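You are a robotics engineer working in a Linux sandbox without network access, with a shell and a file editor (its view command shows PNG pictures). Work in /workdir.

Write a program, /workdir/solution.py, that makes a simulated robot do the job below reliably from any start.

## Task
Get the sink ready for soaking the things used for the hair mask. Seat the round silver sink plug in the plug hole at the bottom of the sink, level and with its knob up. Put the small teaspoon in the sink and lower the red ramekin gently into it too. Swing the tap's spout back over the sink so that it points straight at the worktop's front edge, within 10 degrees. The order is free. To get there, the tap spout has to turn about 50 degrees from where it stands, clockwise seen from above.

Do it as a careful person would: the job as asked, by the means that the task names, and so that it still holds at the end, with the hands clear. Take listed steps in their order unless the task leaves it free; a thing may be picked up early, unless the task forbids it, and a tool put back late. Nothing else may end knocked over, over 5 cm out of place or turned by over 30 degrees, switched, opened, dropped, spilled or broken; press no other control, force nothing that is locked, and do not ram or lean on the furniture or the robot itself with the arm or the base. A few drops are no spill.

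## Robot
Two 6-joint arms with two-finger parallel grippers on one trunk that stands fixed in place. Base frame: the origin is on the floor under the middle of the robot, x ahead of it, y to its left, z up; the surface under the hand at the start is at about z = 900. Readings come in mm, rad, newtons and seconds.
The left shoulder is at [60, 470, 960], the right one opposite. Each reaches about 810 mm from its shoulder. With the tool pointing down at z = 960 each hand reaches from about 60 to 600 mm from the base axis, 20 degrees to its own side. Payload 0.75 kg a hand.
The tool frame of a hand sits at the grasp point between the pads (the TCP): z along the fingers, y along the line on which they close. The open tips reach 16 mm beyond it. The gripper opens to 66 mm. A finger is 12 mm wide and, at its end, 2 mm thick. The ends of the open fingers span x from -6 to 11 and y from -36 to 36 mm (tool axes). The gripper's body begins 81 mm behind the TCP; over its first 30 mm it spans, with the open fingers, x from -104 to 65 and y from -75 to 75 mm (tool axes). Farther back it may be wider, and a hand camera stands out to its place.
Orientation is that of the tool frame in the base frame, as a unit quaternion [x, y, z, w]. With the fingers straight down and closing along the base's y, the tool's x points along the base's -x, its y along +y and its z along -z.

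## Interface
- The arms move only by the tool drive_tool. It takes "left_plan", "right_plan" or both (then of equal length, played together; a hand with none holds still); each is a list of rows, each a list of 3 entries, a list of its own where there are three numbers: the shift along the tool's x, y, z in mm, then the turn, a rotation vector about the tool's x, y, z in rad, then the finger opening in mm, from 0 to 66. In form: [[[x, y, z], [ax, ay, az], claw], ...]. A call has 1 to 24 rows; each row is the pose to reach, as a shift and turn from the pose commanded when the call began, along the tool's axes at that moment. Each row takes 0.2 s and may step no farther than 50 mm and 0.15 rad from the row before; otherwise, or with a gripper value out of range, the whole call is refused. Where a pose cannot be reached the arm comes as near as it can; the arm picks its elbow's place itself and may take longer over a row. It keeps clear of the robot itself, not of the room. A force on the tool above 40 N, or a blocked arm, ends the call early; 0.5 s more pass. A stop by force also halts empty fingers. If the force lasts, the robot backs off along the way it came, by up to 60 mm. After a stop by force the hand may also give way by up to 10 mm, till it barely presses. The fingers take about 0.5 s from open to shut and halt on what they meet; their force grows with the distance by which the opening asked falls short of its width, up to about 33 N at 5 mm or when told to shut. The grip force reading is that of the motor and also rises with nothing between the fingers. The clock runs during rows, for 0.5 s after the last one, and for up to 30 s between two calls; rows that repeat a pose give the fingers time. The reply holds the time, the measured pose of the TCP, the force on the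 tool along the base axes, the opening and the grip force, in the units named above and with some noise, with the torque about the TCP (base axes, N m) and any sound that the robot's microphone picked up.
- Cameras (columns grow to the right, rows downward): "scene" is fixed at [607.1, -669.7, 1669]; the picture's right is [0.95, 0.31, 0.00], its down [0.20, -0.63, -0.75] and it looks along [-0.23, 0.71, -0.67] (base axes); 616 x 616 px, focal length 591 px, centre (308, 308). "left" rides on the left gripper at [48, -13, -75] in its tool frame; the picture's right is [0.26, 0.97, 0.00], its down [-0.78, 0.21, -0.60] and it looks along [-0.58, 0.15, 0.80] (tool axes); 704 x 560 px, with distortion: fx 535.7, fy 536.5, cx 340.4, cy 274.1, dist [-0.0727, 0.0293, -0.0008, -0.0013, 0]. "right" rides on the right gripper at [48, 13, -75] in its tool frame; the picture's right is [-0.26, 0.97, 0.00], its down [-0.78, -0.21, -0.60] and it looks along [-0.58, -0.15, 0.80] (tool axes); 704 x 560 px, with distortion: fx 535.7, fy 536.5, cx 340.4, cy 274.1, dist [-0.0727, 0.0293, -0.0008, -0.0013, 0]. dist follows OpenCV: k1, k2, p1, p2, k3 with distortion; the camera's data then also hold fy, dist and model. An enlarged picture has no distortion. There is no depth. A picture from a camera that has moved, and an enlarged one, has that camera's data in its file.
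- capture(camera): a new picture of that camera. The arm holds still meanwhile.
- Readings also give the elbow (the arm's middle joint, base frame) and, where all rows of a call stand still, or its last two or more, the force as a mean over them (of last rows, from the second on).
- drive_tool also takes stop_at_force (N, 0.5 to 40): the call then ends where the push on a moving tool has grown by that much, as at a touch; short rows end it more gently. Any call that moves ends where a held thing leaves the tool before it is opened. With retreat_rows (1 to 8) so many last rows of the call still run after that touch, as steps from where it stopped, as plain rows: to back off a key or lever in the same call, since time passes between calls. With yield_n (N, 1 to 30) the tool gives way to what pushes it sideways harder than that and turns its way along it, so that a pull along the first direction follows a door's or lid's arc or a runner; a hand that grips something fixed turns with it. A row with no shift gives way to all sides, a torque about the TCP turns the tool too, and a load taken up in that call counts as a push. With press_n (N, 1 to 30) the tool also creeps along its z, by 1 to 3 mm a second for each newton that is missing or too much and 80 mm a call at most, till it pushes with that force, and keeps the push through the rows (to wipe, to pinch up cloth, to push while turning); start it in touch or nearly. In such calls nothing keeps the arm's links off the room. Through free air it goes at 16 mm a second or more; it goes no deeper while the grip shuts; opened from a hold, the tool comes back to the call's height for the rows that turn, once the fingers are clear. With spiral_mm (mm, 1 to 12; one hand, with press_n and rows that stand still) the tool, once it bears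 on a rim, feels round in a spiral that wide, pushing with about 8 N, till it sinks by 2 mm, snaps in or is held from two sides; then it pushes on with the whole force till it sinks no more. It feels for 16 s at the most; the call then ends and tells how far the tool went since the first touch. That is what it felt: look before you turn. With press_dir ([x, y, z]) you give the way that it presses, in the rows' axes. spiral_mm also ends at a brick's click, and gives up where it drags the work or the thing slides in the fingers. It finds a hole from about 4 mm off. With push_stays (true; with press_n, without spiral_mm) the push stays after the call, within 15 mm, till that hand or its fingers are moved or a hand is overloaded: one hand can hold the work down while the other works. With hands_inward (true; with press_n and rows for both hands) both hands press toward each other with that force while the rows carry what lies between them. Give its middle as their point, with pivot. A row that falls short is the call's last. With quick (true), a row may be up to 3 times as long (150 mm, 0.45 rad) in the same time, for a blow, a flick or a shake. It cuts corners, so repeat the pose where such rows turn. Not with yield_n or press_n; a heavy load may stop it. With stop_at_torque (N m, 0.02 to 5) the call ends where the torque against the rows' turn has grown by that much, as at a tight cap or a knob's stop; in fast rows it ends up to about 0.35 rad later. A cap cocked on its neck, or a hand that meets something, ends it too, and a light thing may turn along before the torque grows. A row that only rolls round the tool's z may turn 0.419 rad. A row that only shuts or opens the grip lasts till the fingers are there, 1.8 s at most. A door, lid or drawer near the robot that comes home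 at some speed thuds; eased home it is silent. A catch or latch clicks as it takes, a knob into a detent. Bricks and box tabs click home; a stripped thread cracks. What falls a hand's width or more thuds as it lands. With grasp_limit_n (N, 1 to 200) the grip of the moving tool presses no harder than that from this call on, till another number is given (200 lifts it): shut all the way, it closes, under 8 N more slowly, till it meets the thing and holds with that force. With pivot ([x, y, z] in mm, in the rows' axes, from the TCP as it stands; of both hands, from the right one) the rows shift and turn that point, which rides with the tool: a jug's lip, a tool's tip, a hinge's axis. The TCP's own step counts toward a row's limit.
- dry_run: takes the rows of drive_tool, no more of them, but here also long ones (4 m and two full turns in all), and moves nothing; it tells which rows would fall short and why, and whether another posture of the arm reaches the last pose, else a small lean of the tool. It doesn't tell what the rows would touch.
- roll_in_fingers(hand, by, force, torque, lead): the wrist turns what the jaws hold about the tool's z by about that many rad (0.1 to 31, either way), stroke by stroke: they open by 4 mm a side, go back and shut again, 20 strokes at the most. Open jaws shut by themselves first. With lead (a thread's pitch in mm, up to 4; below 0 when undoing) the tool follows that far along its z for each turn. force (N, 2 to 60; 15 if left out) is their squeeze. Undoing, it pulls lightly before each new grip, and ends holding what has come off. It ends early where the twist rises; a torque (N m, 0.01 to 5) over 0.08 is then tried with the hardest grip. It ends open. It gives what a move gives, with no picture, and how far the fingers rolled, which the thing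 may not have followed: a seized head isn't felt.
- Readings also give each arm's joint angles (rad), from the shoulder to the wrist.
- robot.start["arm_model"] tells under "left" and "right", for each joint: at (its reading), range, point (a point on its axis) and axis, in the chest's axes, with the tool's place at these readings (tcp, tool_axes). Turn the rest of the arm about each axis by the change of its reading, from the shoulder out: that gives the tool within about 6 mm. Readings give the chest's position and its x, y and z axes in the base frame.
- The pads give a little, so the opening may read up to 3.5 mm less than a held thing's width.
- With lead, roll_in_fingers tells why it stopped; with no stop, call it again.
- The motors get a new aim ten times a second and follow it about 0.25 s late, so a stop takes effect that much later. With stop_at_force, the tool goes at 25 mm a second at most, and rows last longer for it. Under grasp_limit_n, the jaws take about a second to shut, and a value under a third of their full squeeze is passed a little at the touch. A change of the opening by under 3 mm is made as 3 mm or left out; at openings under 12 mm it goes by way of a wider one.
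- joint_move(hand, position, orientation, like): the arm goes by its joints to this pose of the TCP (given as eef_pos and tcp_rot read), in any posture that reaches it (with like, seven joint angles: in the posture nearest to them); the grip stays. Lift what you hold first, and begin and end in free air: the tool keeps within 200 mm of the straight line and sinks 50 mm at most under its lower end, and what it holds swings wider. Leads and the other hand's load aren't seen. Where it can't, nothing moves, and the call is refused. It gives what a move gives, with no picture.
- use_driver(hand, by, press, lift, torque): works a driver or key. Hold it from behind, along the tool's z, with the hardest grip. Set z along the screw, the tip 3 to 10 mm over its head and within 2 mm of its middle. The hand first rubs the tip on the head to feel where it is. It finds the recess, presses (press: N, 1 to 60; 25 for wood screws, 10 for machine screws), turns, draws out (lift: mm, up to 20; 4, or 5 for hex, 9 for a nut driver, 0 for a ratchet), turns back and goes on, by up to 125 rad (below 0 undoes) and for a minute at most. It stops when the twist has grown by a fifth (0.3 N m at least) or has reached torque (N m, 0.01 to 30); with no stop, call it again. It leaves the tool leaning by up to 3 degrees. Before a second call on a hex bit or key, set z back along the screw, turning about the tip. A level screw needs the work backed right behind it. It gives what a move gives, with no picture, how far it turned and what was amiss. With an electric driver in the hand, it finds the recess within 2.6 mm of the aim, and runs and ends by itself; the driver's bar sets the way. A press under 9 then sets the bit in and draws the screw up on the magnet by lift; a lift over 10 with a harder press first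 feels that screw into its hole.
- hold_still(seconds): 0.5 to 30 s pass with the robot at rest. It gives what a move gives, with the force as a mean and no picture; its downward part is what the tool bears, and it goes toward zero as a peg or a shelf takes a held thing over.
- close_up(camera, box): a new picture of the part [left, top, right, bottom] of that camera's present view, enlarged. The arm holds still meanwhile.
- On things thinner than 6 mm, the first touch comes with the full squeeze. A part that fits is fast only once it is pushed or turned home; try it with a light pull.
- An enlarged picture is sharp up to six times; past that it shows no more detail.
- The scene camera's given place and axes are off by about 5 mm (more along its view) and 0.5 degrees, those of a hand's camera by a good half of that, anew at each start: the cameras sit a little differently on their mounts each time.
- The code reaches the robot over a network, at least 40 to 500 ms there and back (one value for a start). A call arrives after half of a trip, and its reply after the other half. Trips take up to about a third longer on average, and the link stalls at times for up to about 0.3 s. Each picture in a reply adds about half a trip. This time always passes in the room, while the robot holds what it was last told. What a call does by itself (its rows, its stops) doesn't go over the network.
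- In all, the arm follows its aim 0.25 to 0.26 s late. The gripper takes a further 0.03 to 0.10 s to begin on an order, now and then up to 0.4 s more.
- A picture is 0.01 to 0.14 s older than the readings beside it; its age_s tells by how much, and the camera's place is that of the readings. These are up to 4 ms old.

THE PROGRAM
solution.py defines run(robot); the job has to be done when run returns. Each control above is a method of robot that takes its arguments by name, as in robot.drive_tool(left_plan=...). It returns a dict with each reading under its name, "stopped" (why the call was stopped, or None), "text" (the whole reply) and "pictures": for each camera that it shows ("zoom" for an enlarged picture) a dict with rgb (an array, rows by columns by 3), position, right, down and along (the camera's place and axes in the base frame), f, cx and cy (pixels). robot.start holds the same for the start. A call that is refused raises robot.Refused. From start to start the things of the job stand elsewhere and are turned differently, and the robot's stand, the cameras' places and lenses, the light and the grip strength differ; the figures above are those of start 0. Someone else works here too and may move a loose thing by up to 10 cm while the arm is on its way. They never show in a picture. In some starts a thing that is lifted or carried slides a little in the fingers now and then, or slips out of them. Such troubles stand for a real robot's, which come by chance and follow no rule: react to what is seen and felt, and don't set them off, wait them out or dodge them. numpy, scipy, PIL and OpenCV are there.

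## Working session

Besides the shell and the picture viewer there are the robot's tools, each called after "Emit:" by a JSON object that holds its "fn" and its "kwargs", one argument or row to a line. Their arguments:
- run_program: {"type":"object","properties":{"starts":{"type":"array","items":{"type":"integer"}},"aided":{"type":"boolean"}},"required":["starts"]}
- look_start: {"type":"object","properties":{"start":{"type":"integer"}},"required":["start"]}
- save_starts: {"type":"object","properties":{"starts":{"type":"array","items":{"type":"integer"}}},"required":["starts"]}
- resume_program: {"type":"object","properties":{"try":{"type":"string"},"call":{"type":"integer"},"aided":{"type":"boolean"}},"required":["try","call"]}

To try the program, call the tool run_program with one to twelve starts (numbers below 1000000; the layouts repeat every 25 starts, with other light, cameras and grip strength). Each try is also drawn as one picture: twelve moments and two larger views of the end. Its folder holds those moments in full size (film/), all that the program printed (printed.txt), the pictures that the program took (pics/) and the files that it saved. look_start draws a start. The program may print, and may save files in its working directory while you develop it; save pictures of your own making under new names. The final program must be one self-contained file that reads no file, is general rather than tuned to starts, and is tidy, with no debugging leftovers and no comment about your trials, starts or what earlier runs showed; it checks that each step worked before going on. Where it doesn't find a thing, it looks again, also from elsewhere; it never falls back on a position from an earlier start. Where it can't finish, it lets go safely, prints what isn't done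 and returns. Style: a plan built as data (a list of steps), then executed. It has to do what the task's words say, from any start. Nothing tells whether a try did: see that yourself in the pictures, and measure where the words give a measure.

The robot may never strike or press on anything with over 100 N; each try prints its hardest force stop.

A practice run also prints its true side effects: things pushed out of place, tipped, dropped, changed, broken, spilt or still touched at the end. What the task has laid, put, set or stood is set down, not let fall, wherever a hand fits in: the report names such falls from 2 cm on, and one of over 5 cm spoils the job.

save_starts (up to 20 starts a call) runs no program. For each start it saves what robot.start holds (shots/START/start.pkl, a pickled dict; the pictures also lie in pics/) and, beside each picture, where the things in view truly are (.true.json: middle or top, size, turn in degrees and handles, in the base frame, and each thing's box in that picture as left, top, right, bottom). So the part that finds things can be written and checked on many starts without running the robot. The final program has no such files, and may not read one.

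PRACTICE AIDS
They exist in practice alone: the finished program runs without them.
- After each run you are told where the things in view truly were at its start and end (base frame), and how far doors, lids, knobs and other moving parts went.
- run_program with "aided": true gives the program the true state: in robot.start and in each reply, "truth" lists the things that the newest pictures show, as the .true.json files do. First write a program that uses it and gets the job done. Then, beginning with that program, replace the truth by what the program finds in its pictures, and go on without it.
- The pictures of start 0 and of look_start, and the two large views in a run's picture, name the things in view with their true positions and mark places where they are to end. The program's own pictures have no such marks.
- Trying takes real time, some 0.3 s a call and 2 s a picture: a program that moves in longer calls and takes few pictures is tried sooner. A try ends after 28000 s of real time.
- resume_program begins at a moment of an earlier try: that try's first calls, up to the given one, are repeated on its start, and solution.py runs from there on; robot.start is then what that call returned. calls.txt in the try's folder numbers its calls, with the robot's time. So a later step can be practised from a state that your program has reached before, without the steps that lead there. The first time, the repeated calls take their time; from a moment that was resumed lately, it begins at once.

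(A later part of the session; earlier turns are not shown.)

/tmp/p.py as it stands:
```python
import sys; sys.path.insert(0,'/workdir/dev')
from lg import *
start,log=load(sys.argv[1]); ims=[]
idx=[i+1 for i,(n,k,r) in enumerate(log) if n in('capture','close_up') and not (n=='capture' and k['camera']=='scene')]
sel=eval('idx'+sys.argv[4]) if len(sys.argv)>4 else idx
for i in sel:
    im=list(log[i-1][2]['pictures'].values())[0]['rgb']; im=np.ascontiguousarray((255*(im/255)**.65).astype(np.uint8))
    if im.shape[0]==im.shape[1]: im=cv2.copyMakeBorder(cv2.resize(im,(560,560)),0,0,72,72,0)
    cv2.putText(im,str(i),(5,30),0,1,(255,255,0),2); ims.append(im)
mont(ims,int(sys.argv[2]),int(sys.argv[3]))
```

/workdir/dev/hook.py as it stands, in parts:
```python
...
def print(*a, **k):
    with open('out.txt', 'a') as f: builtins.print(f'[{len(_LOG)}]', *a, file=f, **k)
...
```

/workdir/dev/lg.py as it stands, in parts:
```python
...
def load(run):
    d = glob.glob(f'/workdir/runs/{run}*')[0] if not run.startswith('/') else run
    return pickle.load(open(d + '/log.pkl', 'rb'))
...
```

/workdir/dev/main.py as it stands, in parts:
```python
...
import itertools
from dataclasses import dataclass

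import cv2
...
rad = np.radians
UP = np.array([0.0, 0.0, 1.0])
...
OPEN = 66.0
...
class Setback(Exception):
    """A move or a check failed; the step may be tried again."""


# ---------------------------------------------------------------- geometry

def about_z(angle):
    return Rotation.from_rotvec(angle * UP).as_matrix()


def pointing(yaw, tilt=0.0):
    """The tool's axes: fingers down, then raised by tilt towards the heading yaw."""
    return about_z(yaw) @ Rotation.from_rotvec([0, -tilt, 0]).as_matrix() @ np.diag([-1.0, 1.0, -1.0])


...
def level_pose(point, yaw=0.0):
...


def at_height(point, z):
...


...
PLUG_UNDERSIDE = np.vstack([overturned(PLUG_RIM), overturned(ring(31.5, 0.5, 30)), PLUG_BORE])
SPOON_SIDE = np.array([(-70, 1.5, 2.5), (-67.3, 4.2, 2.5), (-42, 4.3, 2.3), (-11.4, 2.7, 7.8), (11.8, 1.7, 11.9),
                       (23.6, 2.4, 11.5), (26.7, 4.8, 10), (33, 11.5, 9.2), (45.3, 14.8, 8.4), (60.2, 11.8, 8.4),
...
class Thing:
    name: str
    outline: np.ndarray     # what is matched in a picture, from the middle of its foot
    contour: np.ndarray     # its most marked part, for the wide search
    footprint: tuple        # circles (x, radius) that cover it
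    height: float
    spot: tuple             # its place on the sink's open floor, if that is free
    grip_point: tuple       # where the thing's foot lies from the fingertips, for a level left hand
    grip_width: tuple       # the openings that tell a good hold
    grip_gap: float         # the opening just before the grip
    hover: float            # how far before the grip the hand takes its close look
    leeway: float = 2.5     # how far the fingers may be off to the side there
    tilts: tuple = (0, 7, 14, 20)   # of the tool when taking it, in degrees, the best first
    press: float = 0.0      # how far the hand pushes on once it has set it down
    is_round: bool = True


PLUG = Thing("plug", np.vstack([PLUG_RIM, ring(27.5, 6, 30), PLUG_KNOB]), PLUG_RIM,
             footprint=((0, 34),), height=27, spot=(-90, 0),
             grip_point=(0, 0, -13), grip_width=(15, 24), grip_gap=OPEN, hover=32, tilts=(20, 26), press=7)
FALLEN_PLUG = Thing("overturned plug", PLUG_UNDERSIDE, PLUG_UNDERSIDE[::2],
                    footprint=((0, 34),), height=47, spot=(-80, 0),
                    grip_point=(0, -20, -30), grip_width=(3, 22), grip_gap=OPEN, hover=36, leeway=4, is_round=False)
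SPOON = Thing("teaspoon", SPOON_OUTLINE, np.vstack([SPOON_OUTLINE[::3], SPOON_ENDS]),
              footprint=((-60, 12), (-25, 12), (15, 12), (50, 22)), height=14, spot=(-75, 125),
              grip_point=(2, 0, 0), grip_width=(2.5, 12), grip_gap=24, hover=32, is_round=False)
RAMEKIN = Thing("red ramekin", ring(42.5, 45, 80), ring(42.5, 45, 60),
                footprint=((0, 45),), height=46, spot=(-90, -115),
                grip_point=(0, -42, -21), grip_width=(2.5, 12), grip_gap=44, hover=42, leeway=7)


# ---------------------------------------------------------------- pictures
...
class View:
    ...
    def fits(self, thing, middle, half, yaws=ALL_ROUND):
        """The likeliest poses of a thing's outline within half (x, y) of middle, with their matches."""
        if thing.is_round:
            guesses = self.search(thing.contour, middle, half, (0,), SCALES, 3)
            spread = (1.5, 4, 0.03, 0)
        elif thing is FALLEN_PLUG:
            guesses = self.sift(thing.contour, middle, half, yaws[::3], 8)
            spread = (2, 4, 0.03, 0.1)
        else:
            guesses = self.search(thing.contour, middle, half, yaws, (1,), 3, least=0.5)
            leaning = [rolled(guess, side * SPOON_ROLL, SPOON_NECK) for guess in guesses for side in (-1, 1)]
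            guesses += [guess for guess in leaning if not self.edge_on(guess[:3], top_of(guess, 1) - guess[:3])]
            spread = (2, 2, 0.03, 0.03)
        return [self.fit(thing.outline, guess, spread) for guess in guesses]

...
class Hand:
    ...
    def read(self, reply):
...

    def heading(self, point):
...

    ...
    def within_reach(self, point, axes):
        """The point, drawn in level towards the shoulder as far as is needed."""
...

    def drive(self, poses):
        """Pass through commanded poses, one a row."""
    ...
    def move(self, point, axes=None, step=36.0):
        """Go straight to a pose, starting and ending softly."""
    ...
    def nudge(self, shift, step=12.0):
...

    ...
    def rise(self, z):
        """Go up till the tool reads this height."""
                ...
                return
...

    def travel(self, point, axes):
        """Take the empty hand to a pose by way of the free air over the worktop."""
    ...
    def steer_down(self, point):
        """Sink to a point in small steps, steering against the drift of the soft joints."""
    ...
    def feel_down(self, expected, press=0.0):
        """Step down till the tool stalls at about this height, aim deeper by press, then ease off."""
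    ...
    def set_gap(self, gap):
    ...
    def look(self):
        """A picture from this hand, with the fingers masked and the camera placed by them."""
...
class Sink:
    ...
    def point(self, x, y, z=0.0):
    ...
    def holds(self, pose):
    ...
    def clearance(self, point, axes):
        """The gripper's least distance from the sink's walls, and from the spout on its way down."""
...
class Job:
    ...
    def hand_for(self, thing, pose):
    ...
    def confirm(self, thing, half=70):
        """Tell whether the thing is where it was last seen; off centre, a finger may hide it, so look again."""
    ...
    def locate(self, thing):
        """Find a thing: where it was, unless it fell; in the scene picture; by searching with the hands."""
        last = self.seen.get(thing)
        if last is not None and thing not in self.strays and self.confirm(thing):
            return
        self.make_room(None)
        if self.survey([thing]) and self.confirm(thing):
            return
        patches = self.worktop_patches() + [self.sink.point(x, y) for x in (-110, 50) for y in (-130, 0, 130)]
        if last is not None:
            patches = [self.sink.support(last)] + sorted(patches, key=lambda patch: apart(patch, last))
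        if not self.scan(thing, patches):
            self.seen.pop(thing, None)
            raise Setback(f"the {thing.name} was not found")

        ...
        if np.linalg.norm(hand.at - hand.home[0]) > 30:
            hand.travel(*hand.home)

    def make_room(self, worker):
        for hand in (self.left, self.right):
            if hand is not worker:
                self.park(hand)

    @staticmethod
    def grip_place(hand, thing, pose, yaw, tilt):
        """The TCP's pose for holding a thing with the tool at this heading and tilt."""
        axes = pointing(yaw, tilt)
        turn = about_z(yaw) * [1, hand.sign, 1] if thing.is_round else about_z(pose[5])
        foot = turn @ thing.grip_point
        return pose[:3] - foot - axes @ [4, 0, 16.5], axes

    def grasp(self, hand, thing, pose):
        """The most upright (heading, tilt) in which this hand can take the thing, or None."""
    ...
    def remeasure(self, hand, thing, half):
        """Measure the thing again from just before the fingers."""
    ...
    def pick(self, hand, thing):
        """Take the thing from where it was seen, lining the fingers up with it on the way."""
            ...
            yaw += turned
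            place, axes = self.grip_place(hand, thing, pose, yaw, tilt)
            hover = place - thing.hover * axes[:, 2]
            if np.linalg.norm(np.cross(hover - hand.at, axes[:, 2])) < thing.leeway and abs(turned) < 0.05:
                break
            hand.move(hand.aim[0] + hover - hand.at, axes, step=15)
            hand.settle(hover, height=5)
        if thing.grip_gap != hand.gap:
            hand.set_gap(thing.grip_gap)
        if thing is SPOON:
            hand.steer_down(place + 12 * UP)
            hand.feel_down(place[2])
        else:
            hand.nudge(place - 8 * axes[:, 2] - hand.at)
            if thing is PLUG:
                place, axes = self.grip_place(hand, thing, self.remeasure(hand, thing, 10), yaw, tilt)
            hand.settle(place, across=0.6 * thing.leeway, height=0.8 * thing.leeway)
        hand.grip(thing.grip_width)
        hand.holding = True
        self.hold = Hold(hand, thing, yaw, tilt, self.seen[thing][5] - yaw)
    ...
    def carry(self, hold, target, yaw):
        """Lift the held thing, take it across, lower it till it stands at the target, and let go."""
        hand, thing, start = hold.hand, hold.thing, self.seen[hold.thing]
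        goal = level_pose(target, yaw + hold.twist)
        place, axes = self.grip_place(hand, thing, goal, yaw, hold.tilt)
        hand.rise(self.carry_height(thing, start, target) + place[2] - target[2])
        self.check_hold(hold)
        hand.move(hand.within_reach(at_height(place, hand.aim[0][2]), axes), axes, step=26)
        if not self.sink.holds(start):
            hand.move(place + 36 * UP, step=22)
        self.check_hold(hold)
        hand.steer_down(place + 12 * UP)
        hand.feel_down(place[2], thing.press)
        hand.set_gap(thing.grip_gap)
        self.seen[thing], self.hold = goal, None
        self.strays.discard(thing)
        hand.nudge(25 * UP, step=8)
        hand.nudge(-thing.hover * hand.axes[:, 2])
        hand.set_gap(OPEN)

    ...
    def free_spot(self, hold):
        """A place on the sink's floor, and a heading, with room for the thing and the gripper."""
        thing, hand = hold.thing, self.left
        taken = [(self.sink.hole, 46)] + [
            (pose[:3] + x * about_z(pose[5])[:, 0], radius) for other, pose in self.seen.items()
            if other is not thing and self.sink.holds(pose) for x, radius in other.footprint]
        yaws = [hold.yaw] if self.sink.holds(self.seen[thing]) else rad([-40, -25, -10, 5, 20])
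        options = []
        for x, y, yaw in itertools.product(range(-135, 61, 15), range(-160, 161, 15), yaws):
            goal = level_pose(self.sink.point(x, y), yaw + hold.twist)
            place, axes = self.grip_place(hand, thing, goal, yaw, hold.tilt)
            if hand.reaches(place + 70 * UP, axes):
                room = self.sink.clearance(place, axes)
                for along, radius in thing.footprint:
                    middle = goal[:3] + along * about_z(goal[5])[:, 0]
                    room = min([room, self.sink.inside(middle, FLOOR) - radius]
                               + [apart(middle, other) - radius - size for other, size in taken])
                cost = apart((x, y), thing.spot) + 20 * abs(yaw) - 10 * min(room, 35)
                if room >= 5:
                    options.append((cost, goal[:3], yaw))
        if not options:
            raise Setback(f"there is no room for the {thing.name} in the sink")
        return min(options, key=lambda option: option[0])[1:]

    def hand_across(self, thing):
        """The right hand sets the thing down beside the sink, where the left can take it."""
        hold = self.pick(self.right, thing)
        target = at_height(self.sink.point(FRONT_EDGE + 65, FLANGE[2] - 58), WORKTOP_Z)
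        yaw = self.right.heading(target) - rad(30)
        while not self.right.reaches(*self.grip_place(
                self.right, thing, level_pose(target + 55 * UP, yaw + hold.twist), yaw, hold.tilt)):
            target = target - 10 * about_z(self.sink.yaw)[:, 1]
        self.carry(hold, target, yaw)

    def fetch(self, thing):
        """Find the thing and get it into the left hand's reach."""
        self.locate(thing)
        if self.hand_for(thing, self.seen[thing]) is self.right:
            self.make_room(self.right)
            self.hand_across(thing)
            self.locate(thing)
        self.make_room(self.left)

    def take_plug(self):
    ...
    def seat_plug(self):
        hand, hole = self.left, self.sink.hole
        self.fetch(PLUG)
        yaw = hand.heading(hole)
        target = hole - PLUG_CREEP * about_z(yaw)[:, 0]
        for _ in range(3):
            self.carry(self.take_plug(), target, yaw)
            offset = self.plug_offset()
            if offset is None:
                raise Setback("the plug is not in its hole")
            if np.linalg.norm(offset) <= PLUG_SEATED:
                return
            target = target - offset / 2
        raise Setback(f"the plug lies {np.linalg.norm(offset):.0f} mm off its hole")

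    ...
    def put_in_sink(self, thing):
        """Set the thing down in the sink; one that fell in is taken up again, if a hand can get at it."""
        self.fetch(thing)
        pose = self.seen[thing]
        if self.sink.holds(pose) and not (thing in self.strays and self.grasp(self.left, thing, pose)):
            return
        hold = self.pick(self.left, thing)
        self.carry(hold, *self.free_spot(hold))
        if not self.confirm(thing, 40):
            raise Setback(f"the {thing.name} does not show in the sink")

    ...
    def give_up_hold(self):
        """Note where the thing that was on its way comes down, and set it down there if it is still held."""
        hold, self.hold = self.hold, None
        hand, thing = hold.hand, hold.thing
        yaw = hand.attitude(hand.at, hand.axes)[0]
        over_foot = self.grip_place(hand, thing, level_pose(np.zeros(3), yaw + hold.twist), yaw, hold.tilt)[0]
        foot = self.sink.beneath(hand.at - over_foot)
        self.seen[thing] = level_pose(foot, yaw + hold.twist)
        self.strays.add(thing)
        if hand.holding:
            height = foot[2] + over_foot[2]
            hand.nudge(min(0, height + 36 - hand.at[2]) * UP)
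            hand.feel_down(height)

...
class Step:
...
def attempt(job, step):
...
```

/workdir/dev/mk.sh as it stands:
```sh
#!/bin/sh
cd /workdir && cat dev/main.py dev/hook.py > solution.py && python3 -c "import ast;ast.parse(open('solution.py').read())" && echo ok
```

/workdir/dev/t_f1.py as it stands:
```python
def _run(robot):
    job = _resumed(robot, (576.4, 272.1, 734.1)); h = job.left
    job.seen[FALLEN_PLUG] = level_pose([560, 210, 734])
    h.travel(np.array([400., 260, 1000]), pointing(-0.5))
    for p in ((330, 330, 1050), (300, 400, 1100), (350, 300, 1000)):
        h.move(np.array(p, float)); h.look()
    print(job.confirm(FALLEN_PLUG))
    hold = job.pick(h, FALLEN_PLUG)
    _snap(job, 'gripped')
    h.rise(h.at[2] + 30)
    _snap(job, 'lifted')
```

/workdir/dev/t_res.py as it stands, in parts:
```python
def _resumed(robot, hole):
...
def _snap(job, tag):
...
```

View /tmp/a.png

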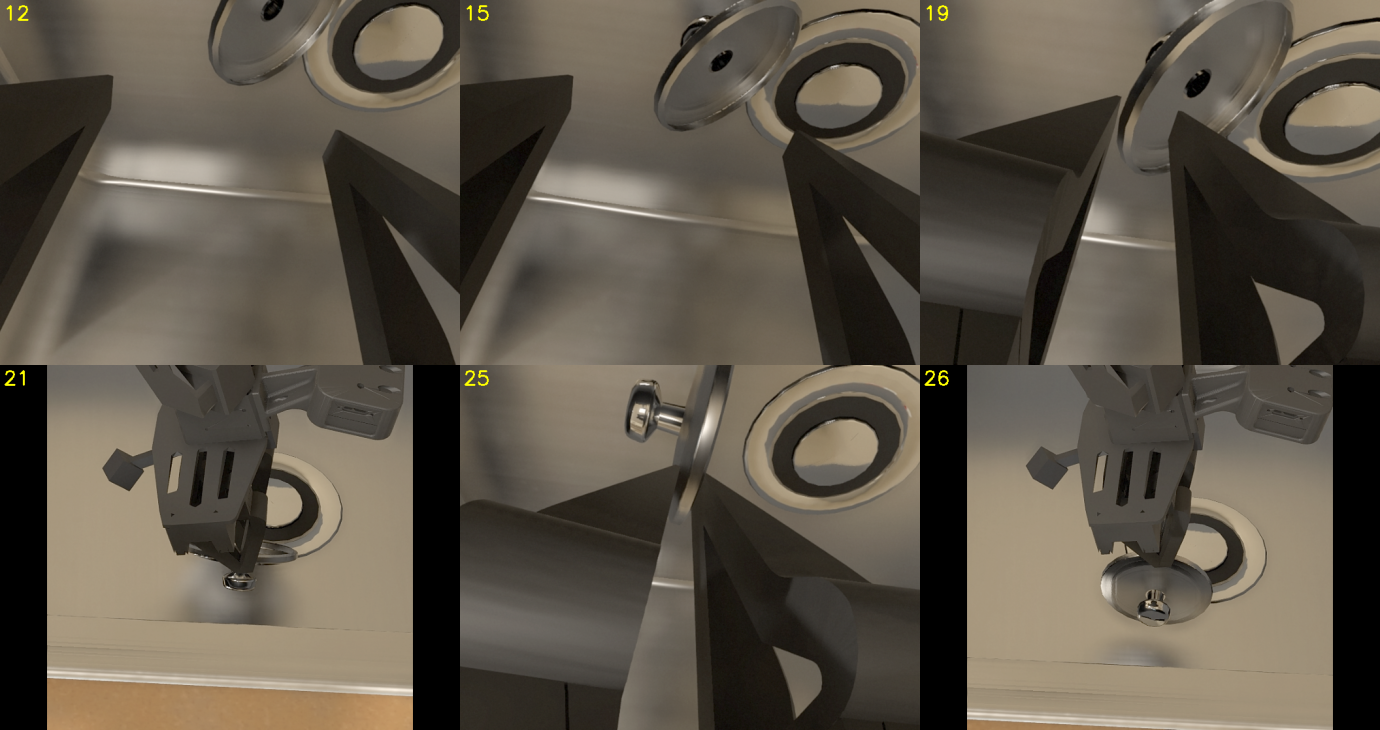

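```bash
cd /workdir; cp /tmp/p.py dev/p.py
cat > /tmp/cov.py <<'E'
import sys; sys.path.insert(0,'/workdir/dev')
from ov import *
start,log=load('028_start56')
class Rb: pass
rb=Rb(); rb.start=start
j=Job(rb)
th=getattr(M,sys.argv[1])
for hole in ((575,278),(625,328)):
    j.sink=Sink(np.array([*hole,730.]),0)
    print(hole,'rows x, cols y -180..180')
    for x in (-175,-160,-140,-120,-90,-60,-30,0,40,80):
        print(f'{x:5d}',' '.join(f'{sum(j.grasp(j.left,th,level_pose(j.sink.point(x,y),a)) is not None for a in rad(np.arange(0,360,30))):2d}' for y in range(-180,181,45)))
E
python3 /tmp/cov.py FALLEN_PLUG;  python3 /tmp/cov.py SPOON; python3 /tmp/cov.py PLUG
```

```text
(575, 278) rows x, cols y -180..180
 -175  0  2  4  4  4  4  4  2  0
 -160  1  4  6  8  8  8  6  4  1
 -140  2  5  7  9  9  9  8  6  2
 -120  3  7 10 10 11 11 11  8  3
  -90  3  8 12 12 12 12 12  9  5
  -60  3  7 12 12 12 12 12  9  6
  -30  1  5 11 12 12 12 12  9  5
    0  0  1  6 11 12 12 12  9  5
   40  0  0  1  3 10 10 11  7  3
   80  0  0  0  0  2  5  4  2  1
(625, 328) rows x, cols y -180..180
 -175  0  1  2  4  4  4  4  2  0
 -160  1  3  6  7  8  8  6  4  1
 -140  2  4  7  9  9  9  8  6  2
 -120  3  7 10 10 11 11 11  8  3
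  -90  3  7 12 12 12 12 12  8  5
  -60  2  7 11 12 12 12 12  9  5
  -30  1  3 11 11 12 12 12  8  5
    0  0  1  4 10 10 11 11  7  3
   40  0  0  0  3  8  7  8  3  2
   80  0  0  0  0  1  0  0  0  0
(575, 278) rows x, cols y -180..180
 -175  0  2  6  6  6  6  6  2  0
 -160  0  2  6  6  6  6  6  2  0
 -140  2  4  8  8 10  8  8  4  2
 -120  4  7 10 12 12 12 12  7  4
  -90  4 10 12 12 12 12 12 10  4
  -60  2  9 12 12 12 12 12 10  6
  -30  2  6 12 12 12 12 12 10  6
    0  0  2  5 12 12 12 12  8  4
   40  0  0  0  0 10 12 12  8  4
   80  0  0  0  0  2  2  0  2  2
(625, 328) rows x, cols y -180..180
 -175  0  2  4  6  6  6  6  2  0
 -160  0  2  6  6  6  6  6  2  0
 -140  2  4  8  8 10  8  8  4  2
 -120  4  7 10 12 12 12 12  7  4
  -90  2 10 12 12 12 12 12 10  4
  -60  2  6 12 12 12 12 12 10  4
  -30  0  6 10 12 12 12 12  8  4
    0  0  1  3  8 12 12 12  8  4
   40  0  0  0  2  8  8  8  4  2
   80  0  0  0  0  0  0  0  0  0
(575, 278) rows x, cols y -180..180
 -175  0 12 12 12 12 12 12 12  0
 -160  0 12 12 12 12 12 12 12  0
 -140  0 12 12 12 12 12 12 12 12
 -120 12 12 12 12 12 12 12 12 12
  -90 12 12 12 12 12 12 12 12 12
  -60 12 12 12 12 12 12 12 12 12
  -30 12 12 12 12 12 12 12 12 12
    0  0 12 12 12 12 12 12 12 12
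   40  0  0  0 12 12 12 12 12 12
   80  0  0  0  0 12 12 12 12 12
(625, 328) rows x, cols y -180..180
 -175  0 12 12 12 12 12 12 12  0
 -160  0 12 12 12 12 12 12 12  0
 -140 12 12 12 12 12 12 12 12 12
 -120 12 12 12 12 12 12 12 12 12
  -90 12 12 12 12 12 12 12 12 12
  -60 12 12 12 12 12 12 12 12 12
  -30  0 12 12 12 12 12 12 12 12
    0  0 12 12 12 12 12 12 12 12
   40  0  0  0 12 12 12 12 12 12
   80  0  0  0  0 12 12 12 12  0
```

```bash
cd /workdir && python3 - <<'E'
p='dev/main.py'; s=open(p).read()
def rep(a,b,n=1):
    global s
    assert s.count(a)==n,(a,s.count(a)); s=s.replace(a,b)
rep('from dataclasses import dataclass\n','from dataclasses import dataclass, replace\n')
rep('''    """A move or a check failed; the step may be tried again."""
''','''    """A move or a check failed; the step may be tried again."""


class Lost(Setback):
    """A thing shows nowhere."""
''')
rep('''            raise Setback(f"the {thing.name} was not found")''','''            raise Lost(f"the {thing.name} was not found")''')
rep('''    grip_point: tuple       # where''','''    dimple: tuple           # where a fingertip can press on it to slide it along
    grip_point: tuple       # where''')
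rep('''    press: float = 0.0      # how far the hand pushes on once it has set it down
''','''    sag: float = 0.0        # how much lower it hangs once it is lifted
    press: float = 0.0      # how far the hand pushes on once it has set it down
''')
rep('''height=27, spot=(-90, 0),''','''height=27, spot=(-90, 0), dimple=(0, 0, 27),''')
rep('''                    footprint=((0, 34),), height=47, spot=(-80, 0),
                    grip_point=(0, -20, -30), grip_width=(3, 22), grip_gap=OPEN, hover=36, leeway=4, is_round=False)''',
'''                    footprint=((0, 48),), height=47, spot=(-80, 0), dimple=(0, -8, 14),
                    grip_point=(0, -20, -28), grip_width=(3, 26), grip_gap=OPEN, hover=40, leeway=4, sag=30,
                    is_round=False)''')
rep('''              footprint=((-60, 12), (-25, 12), (15, 12), (50, 22)), height=14, spot=(-75, 125),
''','''              footprint=((-60, 12), (-25, 12), (15, 12), (50, 22)), height=14, spot=(-75, 125), dimple=(48, 0, 2),
''')
rep('''height=46, spot=(-90, -115),''','''height=46, spot=(-90, -115), dimple=(0, 0, 6),''')
rep('''grip_gap=44, hover=42, leeway=7)
''','''grip_gap=44, hover=42, leeway=7)
DIMPLE = replace(PLUG, name="dimple", grip_point=(0, 0, 0), hover=55, tilts=(0, 10, 20))    # reached from any side
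''')
rep('''        place, axes = self.grip_place(hand, thing, goal, yaw, hold.tilt)
        hand.rise(''','''        place, axes = self.grip_place(hand, thing, goal, yaw, hold.tilt)
        place = place + thing.sag * UP
        hand.rise(''')
rep('''        hand.set_gap(thing.grip_gap)
        self.seen[thing], self.hold = goal, None
        self.strays.discard(thing)
''','''        if thing is FALLEN_PLUG:
            self.tip_over(hand, goal)
        else:
            hand.set_gap(thing.grip_gap)
            self.note_set_down(thing, goal)
''')
rep('''    @staticmethod
    def check_hold(hold):''','''    def note_set_down(self, thing, pose):
        self.seen[thing], self.hold = pose, None
        self.strays.discard(thing)

    def tip_over(self, hand, pose):
        """Lead the plug, which stands on its rim, down onto its underside between loose fingers."""
        hand.set_gap(24)
        del self.seen[FALLEN_PLUG]
        self.note_set_down(PLUG, pose)
        (start, axes), away = hand.aim, -about_z(pose[5])[:, 1]
        hand.drive([(start + 66 * (np.sin(a) * away + (np.cos(a) - 1) * UP), axes) for a in rad(range(5, 56, 5))])

    @staticmethod
    def check_hold(hold):''')
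rep('''    def fetch(self, thing):
        """Find the thing and get it into the left hand's reach."""
        self.locate(thing)
        if self.hand_for(thing, self.seen[thing]) is self.right:
            self.make_room(self.right)
            self.hand_across(thing)
            self.locate(thing)
        self.make_room(self.left)
''','''    def draw_out(self, thing):
        """Slide a thing that lies too near the sink's wall towards the open floor, under the shut fingertips."""
        def dimple(pose):
            return level_pose(pose[:3] + about_z(pose[5]) @ thing.dimple)

        hand = self.left
        choice = self.grasp(hand, DIMPLE, dimple(self.seen[thing]))
        if choice is None:
            raise Setback(f"the {thing.name} is out of reach")
        place, axes = self.grip_place(hand, DIMPLE, dimple(self.seen[thing]), *choice)
        hand.travel(place - DIMPLE.hover * axes[:, 2], axes)
        place, axes = self.grip_place(hand, DIMPLE, dimple(self.remeasure(hand, thing, 30)), *choice)
        hand.set_gap(0.0)
        hand.nudge(place + 25 * UP - hand.at)
        hand.steer_down(place + 12 * UP)
        hand.feel_down(place[2])
        hand.nudge(-7 * UP, step=3)
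        way = at_height(self.sink.point(-75, 0) - place, 0)
        way *= min(1, 90 / np.linalg.norm(way))
        hand.move(hand.within_reach(hand.aim[0] + way, axes), step=6)
        self.seen[thing] = self.seen[thing] + level_pose(at_height(hand.at - place, 0))
        hand.nudge(50 * UP)
        hand.set_gap(OPEN)

    def fetch(self, thing):
        """Find the thing and get it to where the left hand can take it."""
        self.locate(thing)
        if self.grasp(self.left, thing, self.seen[thing]) is None:
            if self.sink.holds(self.seen[thing]):
                self.draw_out(thing)
            else:
                self.hand_across(thing)
            if not self.confirm(thing):
                raise Setback(f"the {thing.name} is not where it was brought")
        self.make_room(self.left)

    def fetch_plug(self):
        """A plug that shows nowhere may lie on its back; pinched by its raised rim, it swings upright."""
        try:
            self.fetch(PLUG)
        except Lost:
            self.fetch(FALLEN_PLUG)
            hold = self.pick(self.left, FALLEN_PLUG)
            self.carry(hold, *self.free_spot(hold))
            self.fetch(PLUG)
''')
rep('''        hold = self.pick(self.right, thing)
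''','''        self.make_room(self.right)
        hold = self.pick(self.right, thing)
''')
rep('''        self.fetch(PLUG)
        yaw = hand.heading(hole)''','''        self.fetch_plug()
        yaw = hand.heading(hole)''')
rep('''        """Set the thing down in the sink; one that fell in is taken up again, if a hand can get at it."""
        self.fetch(thing)
        pose = self.seen[thing]
        if self.sink.holds(pose) and not (thing in self.strays and self.grasp(self.left, thing, pose)):
            return''','''        """Set the thing down in the sink; one that fell in is taken up again."""
        self.fetch(thing)
        if self.sink.holds(self.seen[thing]) and thing not in self.strays:
            return''')
rep('''            height = foot[2] + over_foot[2]
''','''            height = foot[2] + over_foot[2] + thing.sag
''')
open(p,'w').write(s)
E
cat > dev/t_f2.py <<'E'
for _n in ('tip_over', 'draw_out'):
    def _mk(n):
        f = getattr(Job, n)
        def g(s, *a):
            _snap(s, 'before ' + n); f(s, *a); _snap(s, 'after ' + n)
        setattr(Job, n, g)
    _mk(_n)
def _run(robot):
    job = _resumed(robot, HOLE); h = job.left
    job.seen[FALLEN_PLUG] = level_pose(AT)
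    h.travel(np.array([400., 260, 1000]), pointing(-0.5))
    for p in ((330, 330, 1050), (300, 400, 1100), (350, 300, 1000)):
        h.move(np.array(p, float)); h.look()
    _loc = Job.locate
    def loc(s, t):
        if t is PLUG and FALLEN_PLUG in s.seen: raise Lost('skip')
        _loc(s, t)
    Job.locate = loc
    print(attempt(job, Step('plug', Job.seat_plug, tries=3)))
    job.make_room(None)
E
(cat dev/main.py dev/hook.py dev/t_res.py dev/t_f2.py; echo "HOLE, AT = (576.4, 272.1, 734.1), [560, 210, 734]") > solution.py
```

```text
(no output)
```

Emit:
{"fn": "resume_program", "kwargs": {
  "try": "028_start56",
  "call": 40
}}

```text
start 56: the program ran to its end; ended at 196 s after 102 calls; force stops 0; side effects: none; picture: runs/030_start56/film.png
truly, at the start (base frame, mm): plug middle [258.0, 144.0, 913.0], turned -83.0 degrees; kitchen sink plug hole top [575.0, 278.0, 730.0], turned -90.0 degrees; teaspoon middle [276.0, 332.0, 907.0], turned -82.0 degrees; sink bowl middle [547.0, 278.0, 742.0], turned -90.0 degrees; ramekin middle [355.0, -57.0, 923.0], turned -25.0 degrees; tap spout middle [730.0, 218.0, 1172.0], turned to 50.0 degrees (shut 0.0, open 60.0); dish brush middle [420.0, 625.0, 920.0], turned 2.0 degrees; ramekin middle [550.0, -375.0, 923.0], turned -90.0 degrees; silicone spatula middle [518.0, -590.0, 906.0], turned -87.0 degrees; kitchen scale tare button middle [523.0, -281.0, 919.0], slid to -0.0 (shut 0.0, open 2.0); egg bowl middle [675.0, -490.0, 934.0], turned -90.0 degrees; egg middle [680.0, -469.0, 927.0], turned 84.0 degrees; egg middle [680.0, -510.0, 928.0], turned -83.0 degrees; sponge middle [650.0, 615.0, 916.0]
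truly, at the end (base frame, mm): plug middle [575.0, 277.0, 744.0], turned -96.0 degrees; kitchen sink plug hole top [575.0, 278.0, 730.0], turned -90.0 degrees; teaspoon middle [276.0, 332.0, 907.0], turned -82.0 degrees; sink bowl middle [547.0, 278.0, 742.0], turned -90.0 degrees; ramekin middle [355.0, -57.0, 923.0], turned -25.0 degrees; tap spout middle [730.0, 218.0, 1172.0], turned to 50.0 degrees (shut 0.0, open 60.0); dish brush middle [420.0, 625.0, 920.0], turned 2.0 degrees; ramekin middle [550.0, -375.0, 923.0], turned -90.0 degrees; silicone spatula middle [518.0, -590.0, 906.0], turned -87.0 degrees; kitchen scale tare button middle [523.0, -281.0, 919.0], slid to -0.0 (shut 0.0, open 2.0); egg bowl middle [675.0, -490.0, 934.0], turned -90.0 degrees; egg middle [680.0, -469.0, 927.0], turned 84.0 degrees; egg middle [680.0, -510.0, 928.0], turned -83.0 degrees; sponge middle [650.0, 615.0, 916.0]
truly, parts that move: tap spout turns from 0 (shut) to 60 (open) degrees: 50 at the start, 50 to 50 on the way, 50 at the end; kitchen scale tare button slides from 0 (shut) to 2 (open) mm: -0 at the start, -0 to -0 on the way, -0 at the end; tap lever turns from 0 (shut) to 40 (open) degrees: 0 at the start, 0 to 0 on the way, 0 at the end
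```

```bash
cd /workdir && cat runs/030_start56/out.txt | cut -c1-150; python3 dev/p.py 030 3 460 '[-12:-3]'
```

```text
[10] confirm overturned plug [560.57 215.4  736.57   0.02  -0.02   2.92] 0.84
[12] near overturned plug [551.73 214.8  737.94   0.04   0.06   3.06]
[15] near overturned plug [554.34 213.98 736.42   0.05  -0.     2.96]
[18] near overturned plug [553.57 213.27 736.18   0.02  -0.01   2.91]
[21] gripped overturned plug left 16.6 turn 16 tilt 14
[21] spot [-75. 110.   0.] -13
[45] touch 0.4 op 5.9
[48] before tip_over [497.6 357.6 809.5] 5.9 [-2.9  0.1 -3.6]
[52] after tip_over [512.7 406.2 790.6] 23.9 [-7.6  0.3  5. ]
[59] confirm plug [517.72 392.2  735.01   0.01  -0.02  -0.  ] 0.89
[63] near plug [511.43 391.22 733.94   0.01  -0.04   0.  ]
[66] near plug [510.47 390.81 734.17   0.    -0.05   0.  ]
[68] near plug [509.44 390.31 734.16   0.01  -0.04   0.  ]
[71] gripped plug left 19.2 turn 0 tilt 20
[94] touch 0.9 op 19.1
[100] seat plug [ 0.  -1.5  0. ] [580.49 272.93 733.05  -0.01  -0.02  -0.  ]
[100] True
[102] cpu 8
```

View /tmp/a.png

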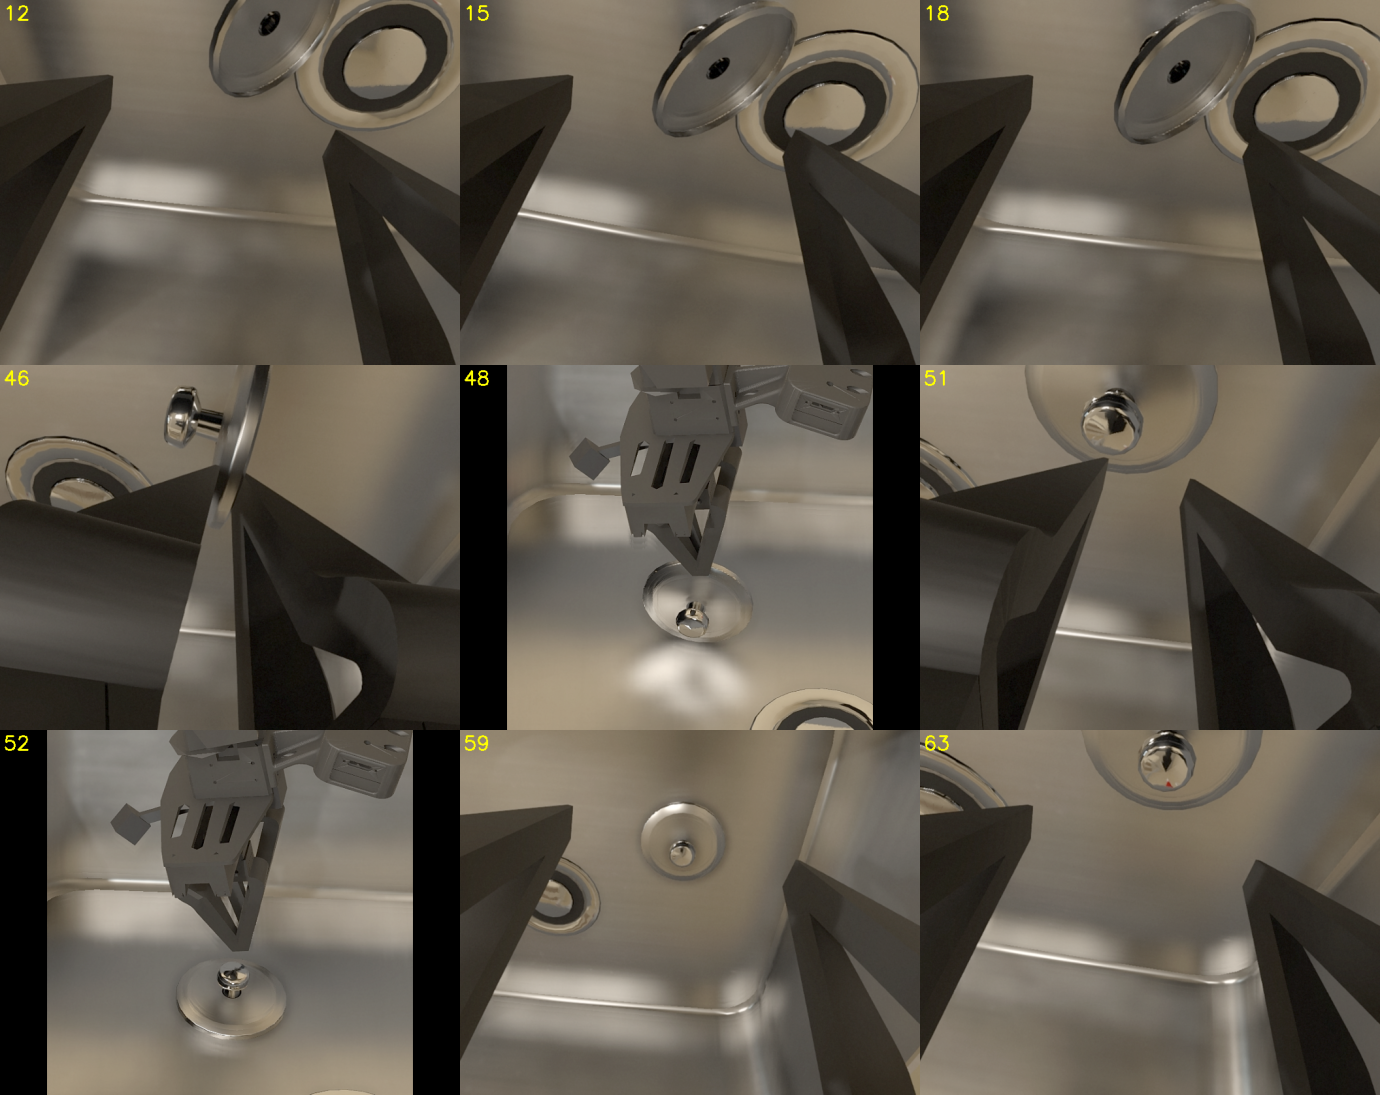

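```bash
cd /workdir && python3 - <<'E'
p='dev/main.py'; s=open(p).read()
def rep(a,b,n=1):
    global s
    assert s.count(a)==n,(a,s.count(a)); s=s.replace(a,b)
rep('''                room = self.sink.clearance(place, axes)
''','''                room = self.sink.clearance(place, axes)
                if thing is FALLEN_PLUG:
                    room = min(room, self.sink.clearance(place + about_z(goal[5]) @ TIPPING[-1], axes))
''')
rep('''        (start, axes), away = hand.aim, -about_z(pose[5])[:, 1]
        hand.drive([(start + 66 * (np.sin(a) * away + (np.cos(a) - 1) * UP), axes) for a in rad(range(5, 56, 5))])
''','''        start, axes = hand.aim
        hand.drive([(start + about_z(pose[5]) @ shift, axes) for shift in TIPPING])
''')
rep('''SPOON_SIDE = np.array([(-70''','''TIPPING = [66 * np.array([0, -np.sin(a), np.cos(a) - 1]) for a in rad(range(5, 56, 5))]    # its rim's way down
SPOON_SIDE = np.array([(-70''')
open(p,'w').write(s)
E
head -1 runs/027_start21/out.txt; sed -n 32,38p runs/027_start21/calls.txt; head -1 runs/027_start4/out.txt;  grep -n "Setback\|teaspoon" runs/027_start4/out.txt | cut -c1-140 | head -12; cat dev/t_drop2.py
H=$(head -1 runs/027_start21/out.txt | sed 's/.*hole \[\(.*\)\] True.*/\1/' | tr -s ' ' | sed 's/^ //; s/ $//; s/ /,/g'); (cat dev/main.py dev/hook.py dev/t_res.py dev/t_f2.py; echo "HOLE, AT = ($H), [430, 220, 730]") > solution.py; tail -1 solution.py
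```

```text
[10] hole [573.82 276.43 728.43] True yaw 0.006
32 39.6 s drive_tool
33 43.1 s drive_tool
34 44.5 s drive_tool
35 46.4 s drive_tool
36 48.8 s drive_tool
37 52.0 s drive_tool
38 52.1 s capture
[10] hole [574.05 231.53 727.26] True yaw 0.007
13:[65] confirm teaspoon [258.04 409.01 898.67   0.01   0.02   1.8 ] 0.90
14:[68] near teaspoon [265.24 379.01 901.26   0.     0.     1.73]
15:[71] near teaspoon [265.58 363.59 900.75   0.     0.     1.82]
16:[73] near teaspoon [267.04 363.22 898.21   0.     0.     1.83]
18:[89] gripped teaspoon left 5.1 turn -47 tilt 0
20:[92] Error: DROP teaspoon 1 [-187.  112.  231.]
21:[93] Setback while trying to put the teaspoon in the sink: dropped
22:[105] survey [('teaspoon', array([522.3, -44.5,  -0.1]))]
23:[107] confirm teaspoon [468.14 -65.18 897.94  -0.38  -0.05   3.15] 0.53
24:[109] confirm teaspoon [440.96 -65.6  898.96  -0.42  -0.07   3.2 ] 0.56
25:[112] scan teaspoon [408.78 315.21 728.39   0.14   0.33   4.34] 0.88
26:[114] confirm teaspoon [413.94 319.13 729.7    0.1    0.33   4.33] 0.89

_carry = Job.carry
_done = set()
def _dropping(self, hold, target, yaw):
    hand, thing, start = hold.hand, hold.thing, self.seen[hold.thing]
    if thing in _done or hand.side == 'right': return _carry(self, hold, target, yaw)
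    _done.add(thing)
    rng = np.random.default_rng(int(hand.at[0] * 1000))
    place, axes = self.grip_place(hand, thing, level_pose(target, yaw + hold.twist), yaw, hold.tilt)
    hand.rise(self.carry_height(thing, start, target) + place[2] - target[2])
    want = rng.uniform(*_BAND)
    origin, ax0 = hand.aim; a0 = hand.attitude(*hand.aim); a1 = hand.attitude(place, axes)
    end = at_height(place, origin[2]); n = int(1.5 * np.linalg.norm(end - origin) / 26) + 1
    sh = np.linspace(0, 1, n + 1)[1:]; sh = sh * sh * (3 - 2 * sh)
    poses = [(origin + s * (end - origin), pointing(*(a0 + s * (a1 - a0)))) for s in sh]
    k = int(np.argmax([self.sink.inside(p, BOWL) > want for p, a in poses]))
    poses = poses[:k + 2]; gap = hand.opening + 8
    rows = [[((p - origin) @ ax0).tolist(), Rotation.from_matrix(ax0.T @ a).as_rotvec().tolist(), 0.0 if i < k else gap] for i, (p, a) in enumerate(poses)]
    hand.read(self.robot.drive_tool(left_plan=rows)); hand.aim = poses[-1]
    print('Error: DROP', thing.name, round(want), self.sink.local(poses[k][0]).round())
    hand.set_gap(0.0); hand.holding = False
    raise Setback('dropped')
Job.carry = _dropping
_BAND = (-25, 30)
PLAN[:] = PLAN[:4] + PLAN[-1:]
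HOLE, AT = (573.82,276.43,728.43), [430, 220, 730]
```

Emit:
{"fn": "resume_program", "kwargs": {
  "try": "027_start21",
  "call": 36
}}

```text
start 21: the program ran to its end; ended at 401 s after 245 calls; force stops 0; side effects: none; picture: runs/031_start21/film.png
truly, at the start (base frame, mm): plug middle [272.0, 171.0, 913.0], turned 134.0 degrees; kitchen sink plug hole top [575.0, 278.0, 730.0], turned -90.0 degrees; teaspoon middle [275.0, 412.0, 907.0], turned -50.0 degrees; sink bowl middle [547.0, 278.0, 742.0], turned -90.0 degrees; ramekin middle [283.0, -31.0, 923.0], turned 13.0 degrees; tap spout middle [730.0, 218.0, 1172.0], turned to 50.0 degrees (shut 0.0, open 60.0); dish brush middle [420.0, 625.0, 920.0], turned 2.0 degrees; ramekin middle [550.0, -375.0, 923.0], turned -90.0 degrees; silicone spatula middle [518.0, -590.0, 906.0], turned -87.0 degrees; top left kitchen unit drawer middle [478.0, -372.0, 770.0], slid to 0.0 (shut 0.0, open 475.0); egg bowl middle [675.0, -490.0, 934.0], turned -90.0 degrees; egg middle [680.0, -469.0, 927.0], turned 84.0 degrees; egg middle [680.0, -510.0, 928.0], turned -83.0 degrees
truly, at the end (base frame, mm): plug middle [427.0, 370.0, 747.0], turned 158.0 degrees; kitchen sink plug hole top [575.0, 278.0, 730.0], turned -90.0 degrees; teaspoon middle [275.0, 412.0, 907.0], turned -50.0 degrees; sink bowl middle [547.0, 278.0, 742.0], turned -90.0 degrees; ramekin middle [283.0, -31.0, 923.0], turned 13.0 degrees; tap spout middle [730.0, 218.0, 1172.0], turned to 50.0 degrees (shut 0.0, open 60.0); ramekin middle [550.0, -375.0, 923.0], turned -90.0 degrees; silicone spatula middle [518.0, -590.0, 906.0], turned -87.0 degrees; top left kitchen unit drawer middle [478.0, -372.0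, 770.0], slid to 0.0 (shut 0.0, open 475.0); egg bowl middle [675.0, -490.0, 934.0], turned -90.0 degrees; egg middle [680.0, -469.0, 927.0], turned 84.0 degrees; egg middle [680.0, -510.0, 928.0], turned -83.0 degrees
truly, parts that move: tap spout turns from 0 (shut) to 60 (open) degrees: 50 at the start, 50 to 50 on the way, 50 at the end; top left kitchen unit drawer slides from 0 (shut) to 475 (open) mm: 0 at the start, 0 to 0 on the way, 0 at the end; tap lever turns from 0 (shut) to 40 (open) degrees: 0 at the start, 0 to 0 on the way, 0 at the end; right kitchen unit sink cupboard door turns from 0 (shut) to 94 (open) degrees: 0 at the start, 0 to 0 on the way, 0 at the end; left kitchen unit sink cupboard door turns from 0 (shut) to 94 (open) degrees: 0 at the start, 0 to 0 on the way, 0 at the end; kitchen scale tare button slides from 0 (shut) to 2 (open) mm: -0 at the start, -0 to -0 on the way, -0 at the end
```

```bash
cd /workdir && cat runs/031_start21/out.txt | cut -c1-150
```

```text
[10] confirm overturned plug [418.73 203.12 731.47  -0.01   0.02   0.56] 0.77
[14] near overturned plug [411.64 197.85 729.16   0.01   0.01   0.6 ]
[16] near overturned plug [412.61 196.74 730.87   0.04  -0.03   0.66]
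[20] near overturned plug [410.47 195.52 730.58  -0.01   0.04   0.56]
[27] gripped overturned plug left 17.2 turn 68 tilt -30
[27] spot [-120.   50.    0.] 32
[52] touch -0.1 op 6.0
[55] before tip_over [456.  346.  798.6] 6.0 [-11.2   2.3  -2.8]
[59] after tip_over [488.9 299.2 780.7] 23.8 [-19.2   5.3   5.1]
[66] confirm plug [433.73 395.04 705.95   0.    -0.01   0.  ] 0.30
[76] survey []
[78] scan plug [434.53 398.09 698.36  -0.01  -0.02   0.  ] 0.32
[80] scan plug [422.57 389.65 720.64   0.02  -0.04   0.  ] 0.25
[82] scan plug [426.89 383.85 692.98   0.03  -0.02   0.  ] 0.35
[84] scan plug [257.51 413.23 897.53  -0.     0.03  -0.  ] 0.10
[86] scan plug [758.68 153.78 699.02   0.     0.03  -0.  ] 0.22
[88] scan plug [378.92  64.6  756.    -0.02  -0.01   0.  ] 0.09
[90] scan plug [667.67 468.65 740.85  -0.01   0.02   0.  ] 0.22
[92] scan plug [430.95 355.63 872.03   0.02   0.1    0.  ] 0.31
[95] scan plug [701.38  99.41 702.84   0.06   0.04  -0.  ] 0.14
[97] scan plug [372.92  46.25 872.09   0.     0.    -0.  ] 0.12
[99] scan plug [307.74 -44.83 873.8    0.07   0.02   0.  ] 0.29
[101] scan plug [ 553.84 -183.98  876.56   -0.01   -0.     -0.  ] 0.15
[104] scan plug [ 549.29 -295.4   871.97    0.01    0.      0.  ] 0.12
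[106] scan plug [ 194.07 -226.4   869.28    0.02   -0.      0.  ] 0.00
[106] Setback while trying to plug: the plug was not found
[117] survey []
[119] scan plug [433.29 355.1  870.4    0.01   0.1   -0.  ] 0.28
[121] scan plug [255.69 405.38 914.     0.    -0.02   0.  ] 0.12
[123] scan plug [374.42  44.54 870.85   0.02  -0.01  -0.  ] 0.12
[125] scan plug [308.16 -44.85 873.25   0.06   0.03  -0.  ] 0.30
[128] scan plug [ 194.81 -238.44  888.07    0.04    0.02    0.  ] 0.00
[131] scan plug [ 553.93 -184.65  876.55   -0.01   -0.      0.  ] 0.14
[134] scan plug [ 524.41 -168.74  898.85   -0.01   -0.     -0.  ] 0.12
[137] scan plug [379.14  67.1  759.11   0.     0.01  -0.  ] 0.11
[139] scan plug [427.46 399.55 713.84  -0.04   0.03   0.  ] 0.34
[141] scan plug [429.78 387.76 699.35  -0.     0.    -0.  ] 0.37
[144] scan plug [701.9   99.12 703.3    0.05   0.07  -0.  ] 0.19
[146] scan plug [757.32 154.33 701.6    0.     0.02  -0.  ] 0.18
[148] scan plug [658.83 466.94 752.67  -0.02   0.02   0.  ] 0.20
[157] survey []
[159] scan overturned plug [388.72 500.87 904.2    0.02  -0.02   3.65] 0.23
[161] scan overturned plug [207.34 364.58 904.08   0.02  -0.07   4.96] 0.00
[163] scan overturned plug [394.39 145.69 896.06   0.06   0.     6.04] 0.23
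[165] scan overturned plug [301.62 -17.09 906.15  -0.01   0.     3.38] 0.31
[168] scan overturned plug [ 200.95 -150.45  897.23    0.01   -0.04    4.67] 0.00
[171] scan overturned plug [ 511.02 -289.01  899.66   -0.01   -0.01    5.09] 0.29
[174] scan overturned plug [375.07  37.49 728.45   0.02  -0.     4.31] 0.23
[176] scan overturned plug [432.3  393.13 738.61   0.01  -0.05   2.14] 0.87
[179] confirm overturned plug [435.05 388.64 731.77   0.02  -0.07   2.15] 0.80
[181] before draw_out [442.9 390.4 937.9] 65.6 [ 4.5 -0.7  6.2]
[183] near overturned plug [434.03 382.95 733.64   0.06  -0.02   2.22]
[197] touch 3.2 op 0.0
[203] after draw_out [488.  304.7 806.8] 66.0 [ 4.  -1.8  0.6]
[205] confirm overturned plug [427.68 380.08 731.03   0.02  -0.     5.93] 0.62
[209] confirm overturned plug [435.21 386.89 733.8   -0.03  -0.07   2.12] 0.86
[209] Setback while trying to plug: the overturned plug is out of reach
[213] confirm overturned plug [434.53 388.01 732.09   0.02  -0.06   2.18] 0.84
[215] before draw_out [446.  383.8 938.7] 66.0 [ 4.6 -1.4  5.6]
[217] near overturned plug [435.22 380.5  732.69   0.01  -0.06   2.1 ]
[230] touch 5.1 op 0.0
[236] after draw_out [490.  300.5 807.3] 66.0 [ 4.3 -1.6 -7.2]
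[238] confirm overturned plug [427.31 379.96 728.99   0.02  -0.02   6.  ] 0.61
[242] confirm overturned plug [434.29 388.27 734.01   0.03  -0.05   2.21] 0.86
[242] Setback while trying to plug: the overturned plug is out of reach
[244] False
[245] cpu 60
```

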